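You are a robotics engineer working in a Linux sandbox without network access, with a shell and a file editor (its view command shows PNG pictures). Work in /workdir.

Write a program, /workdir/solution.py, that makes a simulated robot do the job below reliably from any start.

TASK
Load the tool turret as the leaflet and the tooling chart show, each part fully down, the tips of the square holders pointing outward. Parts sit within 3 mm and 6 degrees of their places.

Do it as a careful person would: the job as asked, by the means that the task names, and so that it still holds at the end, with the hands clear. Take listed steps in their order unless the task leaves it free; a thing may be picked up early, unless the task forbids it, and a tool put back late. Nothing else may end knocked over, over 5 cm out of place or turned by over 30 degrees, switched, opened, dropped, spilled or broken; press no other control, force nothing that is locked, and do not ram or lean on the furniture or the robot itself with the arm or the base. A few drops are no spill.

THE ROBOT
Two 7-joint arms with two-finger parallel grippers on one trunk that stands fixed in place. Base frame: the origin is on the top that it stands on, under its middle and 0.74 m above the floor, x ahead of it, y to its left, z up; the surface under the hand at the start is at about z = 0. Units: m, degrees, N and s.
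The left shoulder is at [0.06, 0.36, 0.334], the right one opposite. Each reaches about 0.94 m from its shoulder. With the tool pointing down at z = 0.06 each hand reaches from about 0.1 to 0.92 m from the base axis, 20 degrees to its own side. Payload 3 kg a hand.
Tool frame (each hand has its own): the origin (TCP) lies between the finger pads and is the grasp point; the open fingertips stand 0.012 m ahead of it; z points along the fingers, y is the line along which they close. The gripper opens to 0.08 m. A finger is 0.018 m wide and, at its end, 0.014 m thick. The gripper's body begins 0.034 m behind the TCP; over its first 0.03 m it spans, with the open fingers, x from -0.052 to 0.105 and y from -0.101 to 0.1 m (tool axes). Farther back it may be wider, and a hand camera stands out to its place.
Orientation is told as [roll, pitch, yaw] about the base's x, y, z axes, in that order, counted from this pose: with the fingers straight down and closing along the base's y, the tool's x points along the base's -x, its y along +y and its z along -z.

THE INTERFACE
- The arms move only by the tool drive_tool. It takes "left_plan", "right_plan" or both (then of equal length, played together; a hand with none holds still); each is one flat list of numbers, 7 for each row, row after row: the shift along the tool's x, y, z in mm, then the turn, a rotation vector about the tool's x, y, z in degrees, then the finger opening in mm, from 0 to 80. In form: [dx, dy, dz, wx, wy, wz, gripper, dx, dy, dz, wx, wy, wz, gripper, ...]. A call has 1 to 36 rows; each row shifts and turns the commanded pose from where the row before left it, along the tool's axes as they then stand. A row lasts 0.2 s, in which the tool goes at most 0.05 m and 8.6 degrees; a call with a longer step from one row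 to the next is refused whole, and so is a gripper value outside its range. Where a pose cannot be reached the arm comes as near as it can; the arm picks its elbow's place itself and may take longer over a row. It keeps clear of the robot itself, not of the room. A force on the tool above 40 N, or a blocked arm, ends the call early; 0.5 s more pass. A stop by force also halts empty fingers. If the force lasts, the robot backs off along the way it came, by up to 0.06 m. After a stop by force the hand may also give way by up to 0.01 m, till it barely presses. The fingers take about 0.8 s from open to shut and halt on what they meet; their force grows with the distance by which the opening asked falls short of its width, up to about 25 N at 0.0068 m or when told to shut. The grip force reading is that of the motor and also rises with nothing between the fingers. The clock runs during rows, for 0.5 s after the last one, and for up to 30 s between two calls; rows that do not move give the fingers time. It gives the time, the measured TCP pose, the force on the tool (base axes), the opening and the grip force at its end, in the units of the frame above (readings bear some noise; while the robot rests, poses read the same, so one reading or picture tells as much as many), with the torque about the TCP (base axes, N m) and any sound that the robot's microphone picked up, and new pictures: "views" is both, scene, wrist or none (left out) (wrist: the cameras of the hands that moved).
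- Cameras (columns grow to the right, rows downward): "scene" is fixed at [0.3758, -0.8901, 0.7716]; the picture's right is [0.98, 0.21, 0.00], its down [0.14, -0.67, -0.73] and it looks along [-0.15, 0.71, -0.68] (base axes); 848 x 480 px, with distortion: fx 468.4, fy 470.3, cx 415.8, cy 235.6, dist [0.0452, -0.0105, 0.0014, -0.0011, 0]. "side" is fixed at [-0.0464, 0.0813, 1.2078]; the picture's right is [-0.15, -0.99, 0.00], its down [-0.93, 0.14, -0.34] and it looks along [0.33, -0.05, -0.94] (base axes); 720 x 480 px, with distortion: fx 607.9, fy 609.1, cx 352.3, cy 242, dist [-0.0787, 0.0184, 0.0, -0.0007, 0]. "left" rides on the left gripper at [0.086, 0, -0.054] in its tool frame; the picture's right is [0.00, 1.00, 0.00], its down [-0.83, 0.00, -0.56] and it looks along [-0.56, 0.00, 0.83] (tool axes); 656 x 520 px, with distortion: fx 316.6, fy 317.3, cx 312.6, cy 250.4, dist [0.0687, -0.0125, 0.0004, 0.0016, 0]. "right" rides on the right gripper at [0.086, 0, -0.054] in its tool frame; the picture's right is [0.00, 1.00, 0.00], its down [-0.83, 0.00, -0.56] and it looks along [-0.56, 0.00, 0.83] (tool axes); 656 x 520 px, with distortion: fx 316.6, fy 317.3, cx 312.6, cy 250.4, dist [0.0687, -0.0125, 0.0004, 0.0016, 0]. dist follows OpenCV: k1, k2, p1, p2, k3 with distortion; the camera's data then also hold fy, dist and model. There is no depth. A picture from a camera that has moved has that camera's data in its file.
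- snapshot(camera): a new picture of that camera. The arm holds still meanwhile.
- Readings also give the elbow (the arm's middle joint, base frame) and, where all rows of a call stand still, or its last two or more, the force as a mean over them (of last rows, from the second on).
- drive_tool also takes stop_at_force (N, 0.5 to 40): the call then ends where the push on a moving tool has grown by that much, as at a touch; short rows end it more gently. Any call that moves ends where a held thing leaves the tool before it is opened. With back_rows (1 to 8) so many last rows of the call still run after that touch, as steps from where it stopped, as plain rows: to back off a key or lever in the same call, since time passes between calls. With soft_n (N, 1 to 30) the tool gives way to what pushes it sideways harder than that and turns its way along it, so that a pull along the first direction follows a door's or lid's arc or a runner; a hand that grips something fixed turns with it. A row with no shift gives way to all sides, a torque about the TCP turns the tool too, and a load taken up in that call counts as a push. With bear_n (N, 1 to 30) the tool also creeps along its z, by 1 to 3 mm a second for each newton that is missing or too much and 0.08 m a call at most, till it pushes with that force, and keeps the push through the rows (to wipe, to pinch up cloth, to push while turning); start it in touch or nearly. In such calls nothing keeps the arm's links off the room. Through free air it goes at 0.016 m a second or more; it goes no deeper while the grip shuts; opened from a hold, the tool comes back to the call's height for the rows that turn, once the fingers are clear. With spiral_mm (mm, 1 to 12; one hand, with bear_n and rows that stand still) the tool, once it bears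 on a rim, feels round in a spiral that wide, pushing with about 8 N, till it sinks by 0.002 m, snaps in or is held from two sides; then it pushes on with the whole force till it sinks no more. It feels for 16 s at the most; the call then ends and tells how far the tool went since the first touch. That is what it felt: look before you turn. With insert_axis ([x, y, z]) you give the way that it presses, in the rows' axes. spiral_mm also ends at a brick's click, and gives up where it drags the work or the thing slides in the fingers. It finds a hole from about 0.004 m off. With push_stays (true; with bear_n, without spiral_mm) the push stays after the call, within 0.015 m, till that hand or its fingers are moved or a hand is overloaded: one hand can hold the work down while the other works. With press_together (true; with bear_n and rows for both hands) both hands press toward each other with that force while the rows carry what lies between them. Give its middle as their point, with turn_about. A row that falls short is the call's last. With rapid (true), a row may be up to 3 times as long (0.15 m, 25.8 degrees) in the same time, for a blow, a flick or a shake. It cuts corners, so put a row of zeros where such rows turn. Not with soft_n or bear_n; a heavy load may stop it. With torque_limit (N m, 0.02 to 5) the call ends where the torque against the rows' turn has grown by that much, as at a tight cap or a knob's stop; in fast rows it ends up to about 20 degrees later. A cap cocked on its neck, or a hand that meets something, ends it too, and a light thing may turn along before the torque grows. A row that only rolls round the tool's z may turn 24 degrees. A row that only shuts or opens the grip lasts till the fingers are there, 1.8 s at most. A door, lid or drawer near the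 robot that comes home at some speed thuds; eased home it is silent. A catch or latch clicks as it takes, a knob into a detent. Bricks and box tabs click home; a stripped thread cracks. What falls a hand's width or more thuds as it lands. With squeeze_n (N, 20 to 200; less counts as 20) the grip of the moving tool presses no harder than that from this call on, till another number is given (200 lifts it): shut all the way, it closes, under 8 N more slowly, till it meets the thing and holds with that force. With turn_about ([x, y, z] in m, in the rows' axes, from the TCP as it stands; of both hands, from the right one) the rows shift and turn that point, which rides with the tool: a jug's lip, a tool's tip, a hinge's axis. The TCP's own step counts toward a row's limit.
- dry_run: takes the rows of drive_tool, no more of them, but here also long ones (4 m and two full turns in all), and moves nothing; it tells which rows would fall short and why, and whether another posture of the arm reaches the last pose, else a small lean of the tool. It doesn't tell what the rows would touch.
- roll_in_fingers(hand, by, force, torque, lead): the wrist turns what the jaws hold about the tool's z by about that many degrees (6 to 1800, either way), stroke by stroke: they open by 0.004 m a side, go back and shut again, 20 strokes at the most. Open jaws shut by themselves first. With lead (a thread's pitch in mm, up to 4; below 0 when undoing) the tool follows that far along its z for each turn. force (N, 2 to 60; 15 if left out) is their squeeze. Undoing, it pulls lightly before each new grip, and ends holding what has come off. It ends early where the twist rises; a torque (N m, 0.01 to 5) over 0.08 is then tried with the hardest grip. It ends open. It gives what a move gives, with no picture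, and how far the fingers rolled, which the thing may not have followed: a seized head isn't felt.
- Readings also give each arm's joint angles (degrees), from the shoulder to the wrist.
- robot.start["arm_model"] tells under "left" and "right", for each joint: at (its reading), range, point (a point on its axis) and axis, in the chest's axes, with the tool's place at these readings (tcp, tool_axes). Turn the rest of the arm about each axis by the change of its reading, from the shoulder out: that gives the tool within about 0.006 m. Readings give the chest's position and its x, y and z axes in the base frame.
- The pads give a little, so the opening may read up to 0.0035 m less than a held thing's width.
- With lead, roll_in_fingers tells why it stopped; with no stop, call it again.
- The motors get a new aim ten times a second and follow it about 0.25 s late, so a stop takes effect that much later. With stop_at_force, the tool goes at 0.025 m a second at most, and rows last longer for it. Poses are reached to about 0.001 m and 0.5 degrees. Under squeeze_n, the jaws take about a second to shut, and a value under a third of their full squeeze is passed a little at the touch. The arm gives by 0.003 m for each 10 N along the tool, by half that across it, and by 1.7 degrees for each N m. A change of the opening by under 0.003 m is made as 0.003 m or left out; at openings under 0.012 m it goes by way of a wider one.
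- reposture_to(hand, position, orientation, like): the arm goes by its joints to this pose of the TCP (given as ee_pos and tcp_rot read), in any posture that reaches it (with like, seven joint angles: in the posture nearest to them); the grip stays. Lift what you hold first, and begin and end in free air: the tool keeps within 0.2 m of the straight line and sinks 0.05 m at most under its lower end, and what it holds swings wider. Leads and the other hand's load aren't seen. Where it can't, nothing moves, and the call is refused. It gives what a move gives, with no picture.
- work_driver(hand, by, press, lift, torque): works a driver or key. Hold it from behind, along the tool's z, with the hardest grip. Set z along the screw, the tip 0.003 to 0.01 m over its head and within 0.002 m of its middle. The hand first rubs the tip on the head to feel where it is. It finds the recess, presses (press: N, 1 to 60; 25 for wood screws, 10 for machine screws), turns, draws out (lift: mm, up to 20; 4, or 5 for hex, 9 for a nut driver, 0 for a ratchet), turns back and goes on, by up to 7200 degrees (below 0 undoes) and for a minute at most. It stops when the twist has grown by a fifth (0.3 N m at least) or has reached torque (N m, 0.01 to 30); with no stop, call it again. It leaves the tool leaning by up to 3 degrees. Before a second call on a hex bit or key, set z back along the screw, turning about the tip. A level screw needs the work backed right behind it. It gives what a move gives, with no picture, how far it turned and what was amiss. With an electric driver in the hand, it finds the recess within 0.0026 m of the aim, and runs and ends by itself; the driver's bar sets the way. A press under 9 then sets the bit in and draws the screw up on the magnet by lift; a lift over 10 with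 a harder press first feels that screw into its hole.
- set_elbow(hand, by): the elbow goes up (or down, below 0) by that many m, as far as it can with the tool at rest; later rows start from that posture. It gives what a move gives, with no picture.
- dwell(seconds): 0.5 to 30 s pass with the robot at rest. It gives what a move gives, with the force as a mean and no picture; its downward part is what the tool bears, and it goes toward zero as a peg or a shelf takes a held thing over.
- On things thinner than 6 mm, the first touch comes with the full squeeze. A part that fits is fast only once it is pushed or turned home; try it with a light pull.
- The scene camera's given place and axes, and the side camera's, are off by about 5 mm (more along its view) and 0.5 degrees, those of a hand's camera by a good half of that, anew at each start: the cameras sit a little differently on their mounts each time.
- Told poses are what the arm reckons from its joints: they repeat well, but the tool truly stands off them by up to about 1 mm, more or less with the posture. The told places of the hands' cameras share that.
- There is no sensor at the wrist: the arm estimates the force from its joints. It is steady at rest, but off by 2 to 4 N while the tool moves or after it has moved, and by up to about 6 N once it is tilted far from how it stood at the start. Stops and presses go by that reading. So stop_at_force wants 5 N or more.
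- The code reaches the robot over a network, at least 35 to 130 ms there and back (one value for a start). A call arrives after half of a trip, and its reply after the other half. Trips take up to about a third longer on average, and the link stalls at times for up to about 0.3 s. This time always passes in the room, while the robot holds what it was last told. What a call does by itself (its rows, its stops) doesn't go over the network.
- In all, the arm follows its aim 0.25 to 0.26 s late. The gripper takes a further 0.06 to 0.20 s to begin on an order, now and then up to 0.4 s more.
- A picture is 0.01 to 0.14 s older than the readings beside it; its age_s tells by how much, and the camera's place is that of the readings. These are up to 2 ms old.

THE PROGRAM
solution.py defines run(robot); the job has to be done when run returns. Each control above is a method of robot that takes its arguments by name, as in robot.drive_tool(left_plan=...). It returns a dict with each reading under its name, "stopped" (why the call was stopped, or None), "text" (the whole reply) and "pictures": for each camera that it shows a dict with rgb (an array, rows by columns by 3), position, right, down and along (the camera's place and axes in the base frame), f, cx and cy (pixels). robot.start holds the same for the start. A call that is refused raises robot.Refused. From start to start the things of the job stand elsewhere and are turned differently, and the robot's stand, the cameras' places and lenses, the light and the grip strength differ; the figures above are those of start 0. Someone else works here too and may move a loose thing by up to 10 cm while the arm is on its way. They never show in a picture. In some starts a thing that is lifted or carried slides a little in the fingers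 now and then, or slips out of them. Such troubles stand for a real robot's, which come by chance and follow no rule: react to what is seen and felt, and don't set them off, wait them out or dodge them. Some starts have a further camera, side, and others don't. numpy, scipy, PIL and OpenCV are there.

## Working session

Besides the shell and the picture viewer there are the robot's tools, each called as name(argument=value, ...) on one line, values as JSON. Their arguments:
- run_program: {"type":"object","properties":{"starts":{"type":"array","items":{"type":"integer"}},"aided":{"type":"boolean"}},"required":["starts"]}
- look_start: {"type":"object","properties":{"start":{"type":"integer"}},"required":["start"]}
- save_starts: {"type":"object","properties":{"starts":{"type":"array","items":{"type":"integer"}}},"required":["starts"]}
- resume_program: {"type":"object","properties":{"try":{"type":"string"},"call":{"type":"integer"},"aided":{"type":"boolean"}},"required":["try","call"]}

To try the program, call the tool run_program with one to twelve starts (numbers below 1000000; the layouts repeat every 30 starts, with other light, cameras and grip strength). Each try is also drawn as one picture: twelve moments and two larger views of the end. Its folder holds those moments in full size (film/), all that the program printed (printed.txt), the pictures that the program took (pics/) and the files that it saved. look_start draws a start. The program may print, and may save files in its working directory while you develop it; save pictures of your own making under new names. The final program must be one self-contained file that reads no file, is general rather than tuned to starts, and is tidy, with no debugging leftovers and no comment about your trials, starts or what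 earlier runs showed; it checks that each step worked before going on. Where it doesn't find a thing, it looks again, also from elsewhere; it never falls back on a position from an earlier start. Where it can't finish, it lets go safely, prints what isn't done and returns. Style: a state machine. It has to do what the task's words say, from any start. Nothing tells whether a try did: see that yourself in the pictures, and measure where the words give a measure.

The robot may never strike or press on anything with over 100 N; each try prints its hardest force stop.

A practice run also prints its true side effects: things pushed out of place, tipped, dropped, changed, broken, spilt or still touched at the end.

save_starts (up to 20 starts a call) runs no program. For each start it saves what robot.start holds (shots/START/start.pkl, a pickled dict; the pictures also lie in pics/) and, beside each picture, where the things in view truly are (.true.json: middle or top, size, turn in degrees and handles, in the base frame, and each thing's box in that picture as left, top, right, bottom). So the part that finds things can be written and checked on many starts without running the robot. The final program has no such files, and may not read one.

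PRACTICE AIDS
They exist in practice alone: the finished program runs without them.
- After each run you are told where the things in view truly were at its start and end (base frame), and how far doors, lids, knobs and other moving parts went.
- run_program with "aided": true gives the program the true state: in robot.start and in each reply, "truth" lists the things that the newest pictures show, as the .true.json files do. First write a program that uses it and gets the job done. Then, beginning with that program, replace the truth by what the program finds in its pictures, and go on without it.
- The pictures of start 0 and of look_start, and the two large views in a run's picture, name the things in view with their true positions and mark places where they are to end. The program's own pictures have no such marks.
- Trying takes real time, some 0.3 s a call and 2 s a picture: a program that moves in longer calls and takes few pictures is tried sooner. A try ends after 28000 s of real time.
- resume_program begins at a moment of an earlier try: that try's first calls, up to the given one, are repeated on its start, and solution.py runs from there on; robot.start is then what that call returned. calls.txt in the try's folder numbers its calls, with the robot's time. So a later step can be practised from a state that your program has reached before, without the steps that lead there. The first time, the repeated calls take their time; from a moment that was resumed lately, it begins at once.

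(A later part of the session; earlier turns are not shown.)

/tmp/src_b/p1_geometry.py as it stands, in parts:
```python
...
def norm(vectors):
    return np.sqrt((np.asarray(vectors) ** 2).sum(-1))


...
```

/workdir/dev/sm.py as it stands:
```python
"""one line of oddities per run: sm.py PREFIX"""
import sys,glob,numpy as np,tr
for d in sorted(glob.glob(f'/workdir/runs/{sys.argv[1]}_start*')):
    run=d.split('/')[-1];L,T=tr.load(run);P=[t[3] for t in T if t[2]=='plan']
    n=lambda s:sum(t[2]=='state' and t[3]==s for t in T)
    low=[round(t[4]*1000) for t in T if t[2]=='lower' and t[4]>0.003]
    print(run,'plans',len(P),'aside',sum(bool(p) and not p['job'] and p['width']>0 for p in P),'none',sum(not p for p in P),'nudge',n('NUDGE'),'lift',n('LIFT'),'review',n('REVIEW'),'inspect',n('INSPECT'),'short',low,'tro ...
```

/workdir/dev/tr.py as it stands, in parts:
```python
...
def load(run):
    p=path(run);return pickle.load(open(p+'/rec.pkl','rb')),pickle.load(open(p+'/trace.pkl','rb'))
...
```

run_program(starts=[250,251,252,253,254,255,256,257,258,259], aided=true)

```text
start 250: the program ran to its end; ended at 699 s after 426 calls; force stops 0; side effects: none; picture: runs/038_start250/film.png
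truly, at the start (base frame, m): round tool holder middle [0.215, 0.292, 0.034], turned 128.0 degrees; round tool holder middle [0.175, 0.168, 0.034], turned 93.0 degrees; round tool holder middle [0.441, -0.583, 0.034], turned 65.0 degrees; round tool holder middle [0.406, -0.233, 0.034], turned 158.0 degrees; square tool holder middle [0.375, 0.059, 0.033], turned -85.0 degrees; square tool holder middle [0.157, -0.239, 0.033], turned -88.0 degrees; blanking stopper middle [0.333, 0.384, 0.022], turned 176.0 degrees; blanking stopper middle [0.32, -0.595, 0.022], turned -2.0 degrees; reducing sleeve middle [0.159, -0.033, 0.019], turned 119.0 degrees; reducing sleeve middle [0.223, -0.232, 0.019], turned -77.0 degrees; twist drill middle [0.389, 0.317, 0.062], turned -91.0 degrees; reamer middle [0.289, -0.524, 0.049], turned -86.0 degrees; boring bar middle [0.444, 0.316, 0.05], turned -91.0 degrees; stock stop middle [0.428, -0.453, 0.034], turned -129.0 degrees; leaflet middle [0.626, -0.014, 0.133], turned -91.0 degrees; tool stand middle [0.389, 0.317, 0.016], turned -91.0 degrees
truly, at the end (base frame, m): round tool holder middle [0.401, -0.16, 0.058], turned 128.0 degrees; round tool holder middle [0.34, -0.014, 0.058], turned 133.0 degrees; round tool holder middle [0.426, -0.1, 0.058], turned -150.0 degrees; round tool holder middle [0.279, -0.16, 0.058], turned 96.0 degrees; square tool holder middle [0.242, -0.1, 0.057], turned -180.0 degrees; square tool holder middle [0.41, -0.03, 0.057], turned 45.0 degrees; blanking stopper middle [0.34, -0.186, 0.058], turned 105.0 degrees; blanking stopper middle [0.279, -0.039, 0.058], turned -6.0 degrees; reducing sleeve middle [0.426, -0.1, 0.085], turned -177.0 degrees; reducing sleeve middle [0.28, -0.16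, 0.085], turned -62.0 degrees; twist drill middle [0.28, -0.16, 0.122], turned -20.0 degrees; reamer middle [0.426, -0.1, 0.109], turned -57.0 degrees; boring bar middle [0.401, -0.16, 0.11], turned -48.0 degrees; stock stop middle [0.34, -0.014, 0.098], turned -42.0 degrees
grip: a round holder is not where it was
The turret is loaded.

start 251: the program ran to its end; ended at 757 s after 447 calls; force stops 0; side effects: none; picture: runs/038_start251/film.png
truly, at the start (base frame, m): round tool holder middle [0.47, -0.107, 0.034], turned 45.0 degrees; round tool holder middle [0.177, 0.206, 0.034], turned -62.0 degrees; round tool holder middle [0.463, -0.628, 0.034], turned -122.0 degrees; round tool holder middle [0.373, -0.369, 0.034], turned -10.0 degrees; square tool holder middle [0.105, 0.018, 0.033], turned 96.0 degrees; square tool holder middle [0.452, -0.306, 0.033], turned -105.0 degrees; blanking stopper middle [0.317, 0.294, 0.022], turned -107.0 degrees; blanking stopper middle [0.183, -0.616, 0.022], turned -98.0 degrees; reducing sleeve middle [0.474, -0.036, 0.019], turned 161.0 degrees; reducing sleeve middle [0.269, -0.714, 0.019], turned -154.0 degrees; twist drill middle [0.334, 0.199, 0.062], turned -82.0 degrees; reamer middle [0.306, -0.601, 0.049], turned -91.0 degrees; boring bar middle [0.388, 0.207, 0.05], turned -82.0 degrees; stock stop middle [0.206, -0.247, 0.034], turned 85.0 degrees; tooling chart middle [0.646, -0.55, 0.133], turned -92.0 degrees; leaflet middle [0.615, -0.137, 0.133], turned -89.0 degrees
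truly, at the end (base frame, m): round tool holder middle [0.279, -0.261, 0.058], turned -100.0 degrees; round tool holder middle [0.401, -0.26, 0.058], turned -38.0 degrees; round tool holder middle [0.426, -0.2, 0.058], turned -159.0 degrees; round tool holder middle [0.34, -0.114, 0.058], turned 139.0 degrees; square tool holder middle [0.409, -0.13, 0.057], turned 45.0 degrees; square tool holder middle [0.242, -0.2, 0.057], turned 180.0 degrees; blanking stopper middle [0.34, -0.286, 0.058], turned -120.0 degrees; blanking stopper middle [0.28, -0.139, 0.058], turned 49.0 degrees; reducing sleeve middle [0.279, -0.26, 0.085], turned 11.0 degrees; reducing sleeve middle [0.425, -0.2, 0.085], turned -77.0 degrees; twist drill middle [0.279, -0.26, 0.122], turned -78.0 degrees; reamer middle [0.425, -0.2, 0.109], turned 2.0 degrees; boring bar middle [0.401, -0.26, 0.11], turned 58.0 degrees; stock stop middle [0.341, -0.114, 0.098], turned 19.0 degrees; tool stand middle [0.306, -0.601, 0.016], turned -91.0 degrees
grip: a red stopper is not where it was
The turret is loaded.

start 252: the program ran to its end; ended at 671 s after 418 calls; force stops 0; side effects: none; picture: runs/038_start252/film.png
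truly, at the start (base frame, m): round tool holder middle [0.215, -0.132, 0.034], turned 29.0 degrees; round tool holder middle [0.413, -0.08, 0.034], turned -59.0 degrees; round tool holder middle [0.153, -0.496, 0.034], turned 101.0 degrees; round tool holder middle [0.462, -0.515, 0.034], turned 116.0 degrees; square tool holder middle [0.547, 0.135, 0.033], turned 54.0 degrees; square tool holder middle [0.264, -0.736, 0.033], turned 155.0 degrees; blanking stopper middle [0.409, 0.044, 0.022], turned 109.0 degrees; blanking stopper middle [0.339, -0.341, 0.022], turned -88.0 degrees; reducing sleeve middle [0.324, 0.297, 0.019], turned -88.0 degrees; reducing sleeve middle [0.215, -0.641, 0.019], turned -3.0 degrees; twist drill middle [0.378, 0.228, 0.062], turned -90.0 degrees; reamer middle [0.358, -0.599, 0.049], turned -81.0 degrees; boring bar middle [0.433, 0.228, 0.05], turned -90.0 degrees; stock stop middle [0.41, -0.349, 0.034], turned -149.0 degrees; leaflet middle [0.579, -0.184, 0.133], turned -84.0 degrees; holder stand middle [0.295, -0.475, 0.019], turned -90.0 degrees
truly, at the end (base frame, m): round tool holder middle [0.401, -0.261, 0.058], turned 26.0 degrees; round tool holder middle [0.28, -0.261, 0.058], turned -50.0 degrees; round tool holder middle [0.34, -0.114, 0.058], turned -112.0 degrees; round tool holder middle [0.426, -0.2, 0.058], turned 139.0 degrees; square tool holder middle [0.242, -0.2, 0.057], turned -180.0 degrees; square tool holder middle [0.409, -0.13, 0.057], turned 45.0 degrees; blanking stopper middle [0.34, -0.286, 0.058], turned 77.0 degrees; blanking stopper middle [0.279, -0.139, 0.058], turned -42.0 degrees; reducing sleeve middle [0.28, -0.261, 0.085], turned -131.0 degrees; reducing sleeve middle [0.425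, -0.2, 0.085], turned 43.0 degrees; twist drill middle [0.28, -0.261, 0.122], turned -28.0 degrees; reamer middle [0.425, -0.2, 0.109], turned -29.0 degrees; boring bar middle [0.401, -0.261, 0.11], turned 71.0 degrees; stock stop middle [0.34, -0.114, 0.098], turned -113.0 degrees; tool stand middle [0.358, -0.599, 0.016], turned -81.0 degrees
The turret is loaded.

start 253: the program ran to its end; ended at 660 s after 422 calls; force stops 0; side effects: none; picture: runs/038_start253/film.png
truly, at the start (base frame, m): round tool holder middle [0.47, -0.058, 0.034], turned 146.0 degrees; round tool holder middle [0.183, -0.269, 0.034], turned -28.0 degrees; round tool holder middle [0.144, -0.614, 0.034], turned 63.0 degrees; round tool holder middle [0.451, -0.292, 0.034], turned -132.0 degrees; square tool holder middle [0.17, -0.052, 0.033], turned -6.0 degrees; square tool holder middle [0.117, -0.532, 0.02], turned 122.0 degrees; blanking stopper middle [0.181, -0.123, 0.022], turned -21.0 degrees; blanking stopper middle [0.459, -0.511, 0.022], turned -113.0 degrees; reducing sleeve middle [0.081, 0.021, 0.019], turned 102.0 degrees; reducing sleeve middle [0.384, -0.545, 0.019], turned 26.0 degrees; twist drill middle [0.275, 0.228, 0.062], turned -116.0 degrees; reamer middle [0.335, -0.608, 0.049], turned -93.0 degrees; boring bar middle [0.324, 0.205, 0.05], turned -116.0 degrees; stock stop middle [0.376, -0.428, 0.034], turned 56.0 degrees; tooling chart middle [0.597, -0.547, 0.133], turned -90.0 degrees; leaflet middle [0.631, -0.145, 0.133], turned -87.0 degrees
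truly, at the end (base frame, m): round tool holder middle [0.28, -0.261, 0.058], turned -3.0 degrees; round tool holder middle [0.34, -0.114, 0.058], turned -122.0 degrees; round tool holder middle [0.426, -0.2, 0.058], turned 151.0 degrees; round tool holder middle [0.401, -0.26, 0.058], turned -121.0 degrees; square tool holder middle [0.242, -0.2, 0.057], turned -180.0 degrees; square tool holder middle [0.409, -0.13, 0.057], turned 46.0 degrees; blanking stopper middle [0.34, -0.286, 0.058], turned -84.0 degrees; blanking stopper middle [0.279, -0.139, 0.058], turned -142.0 degrees; reducing sleeve middle [0.425, -0.2, 0.085], turned 87.0 degrees; reducing sleeve middle [0.28, -0.26, 0.085], turned 67.0 degrees; twist drill middle [0.28, -0.26, 0.122], turned -67.0 degrees; reamer middle [0.425, -0.2, 0.109], turned -10.0 degrees; boring bar middle [0.4, -0.26, 0.11], turned -104.0 degrees; stock stop middle [0.34, -0.114, 0.098], turned 133.0 degrees; tool stand middle [0.335, -0.608, 0.016], turned -93.0 degrees
The turret is loaded.

start 254: the program ran to its end; ended at 730 s after 461 calls; force stops 0; side effects: none; picture: runs/038_start254/film.png
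truly, at the start (base frame, m): round tool holder middle [0.152, 0.043, 0.034], turned 7.0 degrees; round tool holder middle [0.393, 0.103, 0.034], turned -103.0 degrees; round tool holder middle [0.431, -0.432, 0.034], turned 135.0 degrees; round tool holder middle [0.205, -0.161, 0.034], turned 59.0 degrees; square tool holder middle [0.391, 0.3, 0.033], turned 55.0 degrees; square tool holder middle [0.123, -0.157, 0.033], turned -162.0 degrees; blanking stopper middle [0.159, 0.186, 0.022], turned 0.0 degrees; blanking stopper middle [0.142, -0.473, 0.022], turned 105.0 degrees; reducing sleeve middle [0.377, 0.184, 0.019], turned 135.0 degrees; reducing sleeve middle [0.366, -0.134, 0.019], turned -141.0 degrees; twist drill middle [0.263, 0.426, 0.062], turned -108.0 degrees; reamer middle [0.276, -0.398, 0.049], turned -96.0 degrees; boring bar middle [0.316, 0.409, 0.05], turned -108.0 degrees; stock stop middle [0.242, -0.492, 0.034], turned 41.0 degrees; leaflet middle [0.555, 0.075, 0.133], turned -85.0 degrees; tooling chart middle [0.585, -0.437, 0.133], turned -85.0 degrees
truly, at the end (base frame, m): round tool holder middle [0.376, 0.0, 0.058], turned -153.0 degrees; round tool holder middle [0.29, 0.086, 0.058], turned 3.0 degrees; round tool holder middle [0.229, -0.061, 0.058], turned -128.0 degrees; round tool holder middle [0.351, -0.06, 0.058], turned 167.0 degrees; square tool holder middle [0.191, 0.0, 0.057], turned 180.0 degrees; square tool holder middle [0.359, 0.07, 0.057], turned 46.0 degrees; blanking stopper middle [0.29, -0.086, 0.058], turned -2.0 degrees; blanking stopper middle [0.229, 0.061, 0.058], turned -130.0 degrees; reducing sleeve middle [0.23, -0.06, 0.085], turned 131.0 degrees; reducing sleeve middle [0.375, 0.0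, 0.085], turned -116.0 degrees; twist drill middle [0.23, -0.06, 0.122], turned -158.0 degrees; reamer middle [0.376, 0.0, 0.109], turned -134.0 degrees; boring bar middle [0.351, -0.06, 0.11], turned -28.0 degrees; stock stop middle [0.29, 0.087, 0.098], turned 91.0 degrees
The turret is loaded.

start 255: the program ran to its end; ended at 851 s after 510 calls; force stops 0; side effects: none; picture: runs/038_start255/film.png
truly, at the start (base frame, m): round tool holder middle [0.106, 0.181, 0.034], turned 166.0 degrees; round tool holder middle [0.327, 0.174, 0.02], turned 12.0 degrees; round tool holder middle [0.211, -0.524, 0.034], turned -149.0 degrees; round tool holder middle [0.126, -0.207, 0.034], turned -31.0 degrees; square tool holder middle [0.45, 0.248, 0.033], turned -164.0 degrees; square tool holder middle [0.14, 0.009, 0.033], turned -95.0 degrees; blanking stopper middle [0.223, 0.085, 0.022], turned 37.0 degrees; blanking stopper middle [0.197, -0.322, 0.022], turned 169.0 degrees; reducing sleeve middle [0.187, 0.408, 0.019], turned -62.0 degrees; reducing sleeve middle [0.486, -0.073, 0.019], turned 100.0 degrees; twist drill middle [0.321, 0.438, 0.062], turned -112.0 degrees; reamer middle [0.299, -0.396, 0.049], turned -95.0 degrees; boring bar middle [0.372, 0.417, 0.05], turned -112.0 degrees; stock stop middle [0.374, -0.469, 0.034], turned 160.0 degrees; leaflet middle [0.63, 0.128, 0.133], turned -94.0 degrees; tool stand middle [0.321, 0.438, 0.016], turned -112.0 degrees
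truly, at the end (base frame, m): round tool holder middle [0.28, -0.061, 0.058], turned -74.0 degrees; round tool holder middle [0.34, 0.086, 0.058], turned 144.0 degrees; round tool holder middle [0.401, -0.061, 0.058], turned -158.0 degrees; round tool holder middle [0.426, 0.0, 0.058], turned -68.0 degrees; square tool holder middle [0.242, 0.0, 0.057], turned 180.0 degrees; square tool holder middle [0.41, 0.069, 0.057], turned 45.0 degrees; blanking stopper middle [0.279, 0.061, 0.058], turned 53.0 degrees; blanking stopper middle [0.34, -0.086, 0.058], turned -124.0 degrees; reducing sleeve middle [0.426, 0.0, 0.085], turned -82.0 degrees; reducing sleeve middle [0.28, -0.06, 0.085], turned 140.0 degrees; twist drill middle [0.28, -0.06, 0.122], turned -86.0 degrees; reamer middle [0.425, 0.0, 0.109], turned -140.0 degrees; boring bar middle [0.4, -0.061, 0.11], turned -77.0 degrees; stock stop middle [0.34, 0.086, 0.098], turned 129.0 degrees
lift: the round holder slipped out
The turret is loaded.

start 256: the program ran to its end; ended at 627 s after 393 calls; force stops 0; side effects: none; picture: runs/038_start256/film.png
truly, at the start (base frame, m): round tool holder middle [0.492, 0.207, 0.034], turned -90.0 degrees; round tool holder middle [0.278, 0.035, 0.034], turned 52.0 degrees; round tool holder middle [0.41, -0.313, 0.034], turned -92.0 degrees; round tool holder middle [0.188, -0.093, 0.034], turned 66.0 degrees; square tool holder middle [0.323, 0.418, 0.033], turned -72.0 degrees; square tool holder middle [0.127, -0.201, 0.033], turned 147.0 degrees; blanking stopper middle [0.176, 0.069, 0.022], turned -57.0 degrees; blanking stopper middle [0.204, -0.011, 0.022], turned 24.0 degrees; reducing sleeve middle [0.1, 0.236, 0.019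], turned 35.0 degrees; reducing sleeve middle [0.186, -0.566, 0.019], turned -70.0 degrees; twist drill middle [0.335, 0.288, 0.062], turned -88.0 degrees; reamer middle [0.376, -0.53, 0.049], turned -56.0 degrees; boring bar middle [0.39, 0.29, 0.05], turned -88.0 degrees; stock stop middle [0.266, -0.22, 0.034], turned 96.0 degrees; tooling chart middle [0.653, -0.534, 0.133], turned -87.0 degrees; leaflet middle [0.637, -0.068, 0.133], turned -95.0 degrees
truly, at the end (base frame, m): round tool holder middle [0.28, -0.161, 0.058], turned -167.0 degrees; round tool holder middle [0.34, -0.014, 0.058], turned 48.0 degrees; round tool holder middle [0.401, -0.161, 0.058], turned -38.0 degrees; round tool holder middle [0.426, -0.1, 0.058], turned 31.0 degrees; square tool holder middle [0.409, -0.031, 0.057], turned 45.0 degrees; square tool holder middle [0.242, -0.1, 0.057], turned 180.0 degrees; blanking stopper middle [0.279, -0.039, 0.058], turned -119.0 degrees; blanking stopper middle [0.34, -0.186, 0.058], turned 27.0 degrees; reducing sleeve middle [0.28, -0.161, 0.085], turned 128.0 degrees; reducing sleeve middle [0.426, -0.1, 0.085], turned -161.0 degrees; twist drill middle [0.28, -0.16, 0.122], turned 23.0 degrees; reamer middle [0.426, -0.1, 0.109], turned 2.0 degrees; boring bar middle [0.4, -0.161, 0.11], turned -28.0 degrees; stock stop middle [0.34, -0.015, 0.098], turned 138.0 degrees
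The turret is loaded.

start 257: the program ran to its end; ended at 755 s after 456 calls; force stops 0; side effects: none; picture: runs/038_start257/film.png
truly, at the start (base frame, m): round tool holder middle [0.182, 0.702, 0.034], turned -173.0 degrees; round tool holder middle [0.415, 0.356, 0.034], turned -90.0 degrees; round tool holder middle [0.198, 0.135, 0.034], turned 17.0 degrees; round tool holder middle [0.146, 0.213, 0.034], turned -2.0 degrees; square tool holder middle [0.148, 0.532, 0.033], turned -156.0 degrees; square tool holder middle [0.347, 0.041, 0.033], turned 88.0 degrees; blanking stopper middle [0.439, 0.534, 0.022], turned 125.0 degrees; blanking stopper middle [0.446, -0.111, 0.022], turned 158.0 degrees; reducing sleeve middle [0.192, 0.405, 0.019], turned -153.0 degrees; reducing sleeve middle [0.206, 0.063, 0.019], turned -104.0 degrees; twist drill middle [0.33, 0.609, 0.062], turned -97.0 degrees; reamer middle [0.204, -0.215, 0.049], turned -116.0 degrees; boring bar middle [0.385, 0.603, 0.05], turned -97.0 degrees; stock stop middle [0.127, 0.063, 0.034], turned 115.0 degrees; tool stand middle [0.33, 0.609, 0.016], turned -97.0 degrees; holder stand middle [0.295, 0.475, 0.019], turned -90.0 degrees
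truly, at the end (base frame, m): round tool holder middle [0.426, 0.2, 0.058], turned 126.0 degrees; round tool holder middle [0.34, 0.286, 0.058], turned 123.0 degrees; round tool holder middle [0.279, 0.139, 0.058], turned 2.0 degrees; round tool holder middle [0.401, 0.14, 0.058], turned -9.0 degrees; square tool holder middle [0.41, 0.269, 0.057], turned 45.0 degrees; square tool holder middle [0.242, 0.2, 0.057], turned -180.0 degrees; blanking stopper middle [0.279, 0.261, 0.058], turned 84.0 degrees; blanking stopper middle [0.34, 0.114, 0.058], turned 170.0 degrees; reducing sleeve middle [0.425, 0.2, 0.085], turned 119.0 degrees; reducing sleeve middle [0.28, 0.139, 0.085], turned -67.0 degrees; twist drill middle [0.28, 0.139, 0.122], turned -129.0 degrees; reamer middle [0.425, 0.2, 0.109], turned -105.0 degrees; boring bar middle [0.4, 0.14, 0.11], turned -176.0 degrees; stock stop middle [0.339, 0.286, 0.098], turned 67.0 degrees; tool stand middle [0.33, 0.609, 0.016], turned -97.0 degrees
approach: a round holder is not where it was
The turret is loaded.

start 258: the program ran to its end; ended at 858 s after 486 calls; force stops 0; side effects: none; picture: runs/038_start258/film.png
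truly, at the start (base frame, m): round tool holder middle [0.534, 0.64, 0.034], turned 91.0 degrees; round tool holder middle [0.401, 0.348, 0.034], turned -76.0 degrees; round tool holder middle [0.186, 0.164, 0.034], turned 71.0 degrees; round tool holder middle [0.43, -0.018, 0.034], turned -179.0 degrees; square tool holder middle [0.09, 0.573, 0.033], turned -20.0 degrees; square tool holder middle [0.229, 0.081, 0.033], turned -173.0 degrees; blanking stopper middle [0.177, 0.718, 0.022], turned 98.0 degrees; blanking stopper middle [0.107, 0.108, 0.022], turned 92.0 degrees; reducing sleeve middle [0.434, 0.697, 0.019], turned 126.0 degrees; reducing sleeve middle [0.366, 0.102, 0.019], turned 59.0 degrees; twist drill middle [0.274, 0.643, 0.062], turned -86.0 degrees; reamer middle [0.275, -0.146, 0.049], turned -91.0 degrees; boring bar middle [0.329, 0.646, 0.05], turned -86.0 degrees; stock stop middle [0.141, -0.188, 0.034], turned 37.0 degrees; tooling chart middle [0.5, -0.234, 0.133], turned -96.0 degrees; leaflet middle [0.554, 0.286, 0.133], turned -94.0 degrees
truly, at the end (base frame, m): round tool holder middle [0.376, 0.25, 0.058], turned 155.0 degrees; round tool holder middle [0.351, 0.189, 0.058], turned -160.0 degrees; round tool holder middle [0.29, 0.336, 0.058], turned -160.0 degrees; round tool holder middle [0.229, 0.189, 0.058], turned -38.0 degrees; square tool holder middle [0.359, 0.32, 0.057], turned 45.0 degrees; square tool holder middle [0.192, 0.25, 0.057], turned 179.0 degrees; blanking stopper middle [0.229, 0.311, 0.058], turned 4.0 degrees; blanking stopper middle [0.29, 0.164, 0.058], turned -76.0 degrees; reducing sleeve middle [0.376, 0.25, 0.085], turned 115.0 degrees; reducing sleeve middle [0.23, 0.189, 0.085],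 turned 50.0 degrees; twist drill middle [0.23, 0.189, 0.122], turned 179.0 degrees; reamer middle [0.376, 0.249, 0.109], turned -92.0 degrees; boring bar middle [0.351, 0.189, 0.11], turned -118.0 degrees; stock stop middle [0.29, 0.336, 0.098], turned -12.0 degrees; tool stand middle [0.274, 0.643, 0.016], turned -86.0 degrees; holder stand middle [0.245, 0.525, 0.019], turned -90.0 degrees
approach: a square holder is not where it was
The turret is loaded.

start 259: the program ran to its end; ended at 639 s after 392 calls; force stops 0; side effects: none; picture: runs/038_start259/film.png
truly, at the start (base frame, m): round tool holder middle [0.473, 0.191, 0.034], turned 40.0 degrees; round tool holder middle [0.336, 0.246, 0.034], turned -58.0 degrees; round tool holder middle [0.19, 0.04, 0.034], turned 6.0 degrees; round tool holder middle [0.452, -0.122, 0.034], turned 65.0 degrees; square tool holder middle [0.441, 0.419, 0.033], turned 54.0 degrees; square tool holder middle [0.302, -0.04, 0.033], turned 153.0 degrees; blanking stopper middle [0.388, 0.321, 0.022], turned -59.0 degrees; blanking stopper middle [0.357, -0.361, 0.022], turned 81.0 degrees; reducing sleeve middle [0.148, 0.24, 0.019], turned -78.0 degrees; reducing sleeve middle [0.09, -0.198, 0.019], turned -147.0 degrees; twist drill middle [0.218, 0.532, 0.062], turned -85.0 degrees; reamer middle [0.319, -0.296, 0.049], turned -93.0 degrees; boring bar middle [0.273, 0.536, 0.05], turned -85.0 degrees; stock stop middle [0.452, -0.229, 0.034], turned -130.0 degrees; tooling chart middle [0.598, -0.249, 0.133], turned -92.0 degrees; holder stand middle [0.295, 0.375, 0.019], turned -90.0 degrees
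truly, at the end (base frame, m): round tool holder middle [0.28, 0.039, 0.058], turned 72.0 degrees; round tool holder middle [0.426, 0.1, 0.058], turned 22.0 degrees; round tool holder middle [0.34, 0.186, 0.058], turned -113.0 degrees; round tool holder middle [0.401, 0.04, 0.058], turned 172.0 degrees; square tool holder middle [0.241, 0.1, 0.057], turned -180.0 degrees; square tool holder middle [0.41, 0.169, 0.057], turned 43.0 degrees; blanking stopper middle [0.34, 0.014, 0.058], turned -151.0 degrees; blanking stopper middle [0.279, 0.161, 0.058], turned -128.0 degrees; reducing sleeve middle [0.28, 0.039, 0.085], turned -15.0 degrees; reducing sleeve middle [0.426, 0.1, 0.085], turned -172.0 degrees; twist drill middle [0.28, 0.039, 0.122], turned -141.0 degrees; reamer middle [0.426, 0.1, 0.109], turned 96.0 degrees; boring bar middle [0.401, 0.04, 0.11], turned -91.0 degrees; stock stop middle [0.34, 0.186, 0.098], turned -53.0 degrees; tool stand middle [0.218, 0.531, 0.016], turned -85.0 degrees
The turret is loaded.
```

```bash
cd /workdir; ls view | head -50 | tr '\n' ' '; python dev/tr.py 038_start255 -q | grep -v "^.* == PLAN" | head -30; cd dev; python sm.py 038 2>&1 | tail -14
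```

```text
a.png b.png c.png hand.png held.png m0.png m1.png m2.png m3.png part.png side.png 91 lower short 5.9 [0. 0. 0.] 
147 flange 0.90 err[-0.8  0.3  0. ] tilt 0.0/0
174 STOP stopped in row 5 (left hand): the held thing left the tool; the commanded pose is now the 
174 !! TROUBLE the round holder slipped out
175 --REVIEW cpu 101 real 661
245 lower short 29.4 [0. 0. 0.] 
462 confirm twist drill [0.22 0.55 0.51] moved [-2.6 -1.3 -0. ] err[-2.9 -0.4 -0. ] tilt 0.0/0
465 confirm twist drill [0.3  0.57 0.49] moved [0.8 0.3 0. ] err[-2.1 -0.1 -0. ] tilt 0.0/0
481 confirm twist drill [0.28 0.61 0.28] moved [-1.  -1.8  0. ] err[-1.8 -1.5 -0. ] tilt 0.0/0
481 --REVIEW cpu 158 real 1334
490 --INSPECT cpu 161 real 1344
508 --LET_GO cpu 166 real 1372
calls 511 cpu 166 real 1380
038_start250 plans 16 aside 0 none 0 nudge 0 lift 14 review 1 inspect 1 short [] trouble 1 cpu 147
038_start251 plans 16 aside 1 none 0 nudge 0 lift 15 review 1 inspect 1 short [29] trouble 1 cpu 166
038_start252 plans 14 aside 0 none 0 nudge 0 lift 14 review 1 inspect 1 short [7] trouble 0 cpu 133
038_start253 plans 16 aside 1 none 0 nudge 0 lift 15 review 0 inspect 1 short [17, 28] trouble 0 cpu 139
038_start254 plans 16 aside 0 none 0 nudge 0 lift 15 review 1 inspect 1 short [] trouble 0 cpu 163
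038_start255 plans 16 aside 0 none 0 nudge 0 lift 15 review 2 inspect 1 short [6, 29] trouble 1 cpu 166
038_start256 plans 14 aside 0 none 0 nudge 0 lift 14 review 0 inspect 1 short [29] trouble 0 cpu 136
038_start257 plans 17 aside 1 none 0 nudge 0 lift 15 review 1 inspect 1 short [28] trouble 1 cpu 198
038_start258 plans 16 aside 1 none 0 nudge 0 lift 15 review 3 inspect 1 short [29, 9] trouble 1 cpu 198
038_start259 plans 14 aside 0 none 0 nudge 0 lift 14 review 1 inspect 1 short [29] trouble 0 cpu 156
```

```bash
cd /workdir/dev; python - <<'E'
import glob,json,cv2,numpy as np
best=[]
for name,P in (('leaf',(0.63,0.128,0.133)),):
  for f in glob.glob('/workdir/runs/038_start255/pics/*.json'):
    if 'true' in f: continue
    j=json.load(open(f))
    if 'position' not in j: continue
    v=np.array(P)-j['position'];d=np.linalg.norm(v);c=v@j['along']/d;n=v@np.array([0.866,0,-0.5])/d
    if c>0.9 and n>0.6: best.append((d/n,f))
best.sort();print(best[:4])
E
ls /workdir/pics | head
```

```text
[(np.float64(1.106961180422417), '/workdir/runs/038_start255/pics/000_scene.json'), (np.float64(1.494678266708404), '/workdir/runs/038_start255/pics/000_side.json')]
```

```bash
cd /workdir/dev; python - <<'E'
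import glob,json,cv2,numpy as np,pickle,os
best=[]
for d in sorted(glob.glob('/workdir/runs/00*')):
  st=int(d.split('start')[-1])%30
  P=None
  for f in glob.glob(f'/workdir/shots/{st}/pics/*.true.json'):
    J=json.load(open(f));J=J if isinstance(J,list) else J.get('things',[])
    for t in J:
        if t['name']=='leaflet': P=t['centre']
  if P is None: continue
  for f in glob.glob(d+'/pics/*.json'):
    if 'true' in f: continue
    j=json.load(open(f))
    if 'position' not in j: continue
    v=np.array(P)-j['position'];dd=np.linalg.norm(v);c=v@j['along']/dd;n=v@np.array([0.866,0,-0.5])/dd
    if c>0.9 and n>0.6: best.append((round(dd/n,2),f))
best.sort();print(best[:6])
im=cv2.imread(best[0][1][:-5]+'.png');cv2.imwrite('/workdir/view/a.png',cv2.resize(im,None,fx=1.7,fy=1.7,interpolation=cv2.INTER_CUBIC))
E
```

```text
[(np.float64(0.23), '/workdir/runs/004_start0/pics/007_left.json'), (np.float64(0.28), '/workdir/runs/004_start0/pics/005_left.json'), (np.float64(0.33), '/workdir/runs/008_start25/pics/000_right.json'), (np.float64(0.35), '/workdir/runs/008_start7/pics/000_right.json'), (np.float64(0.35), '/workdir/runs/009_start10/pics/000_right.json'), (np.float64(0.36), '/workdir/runs/002_start1/pics/000_right.json')]
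```

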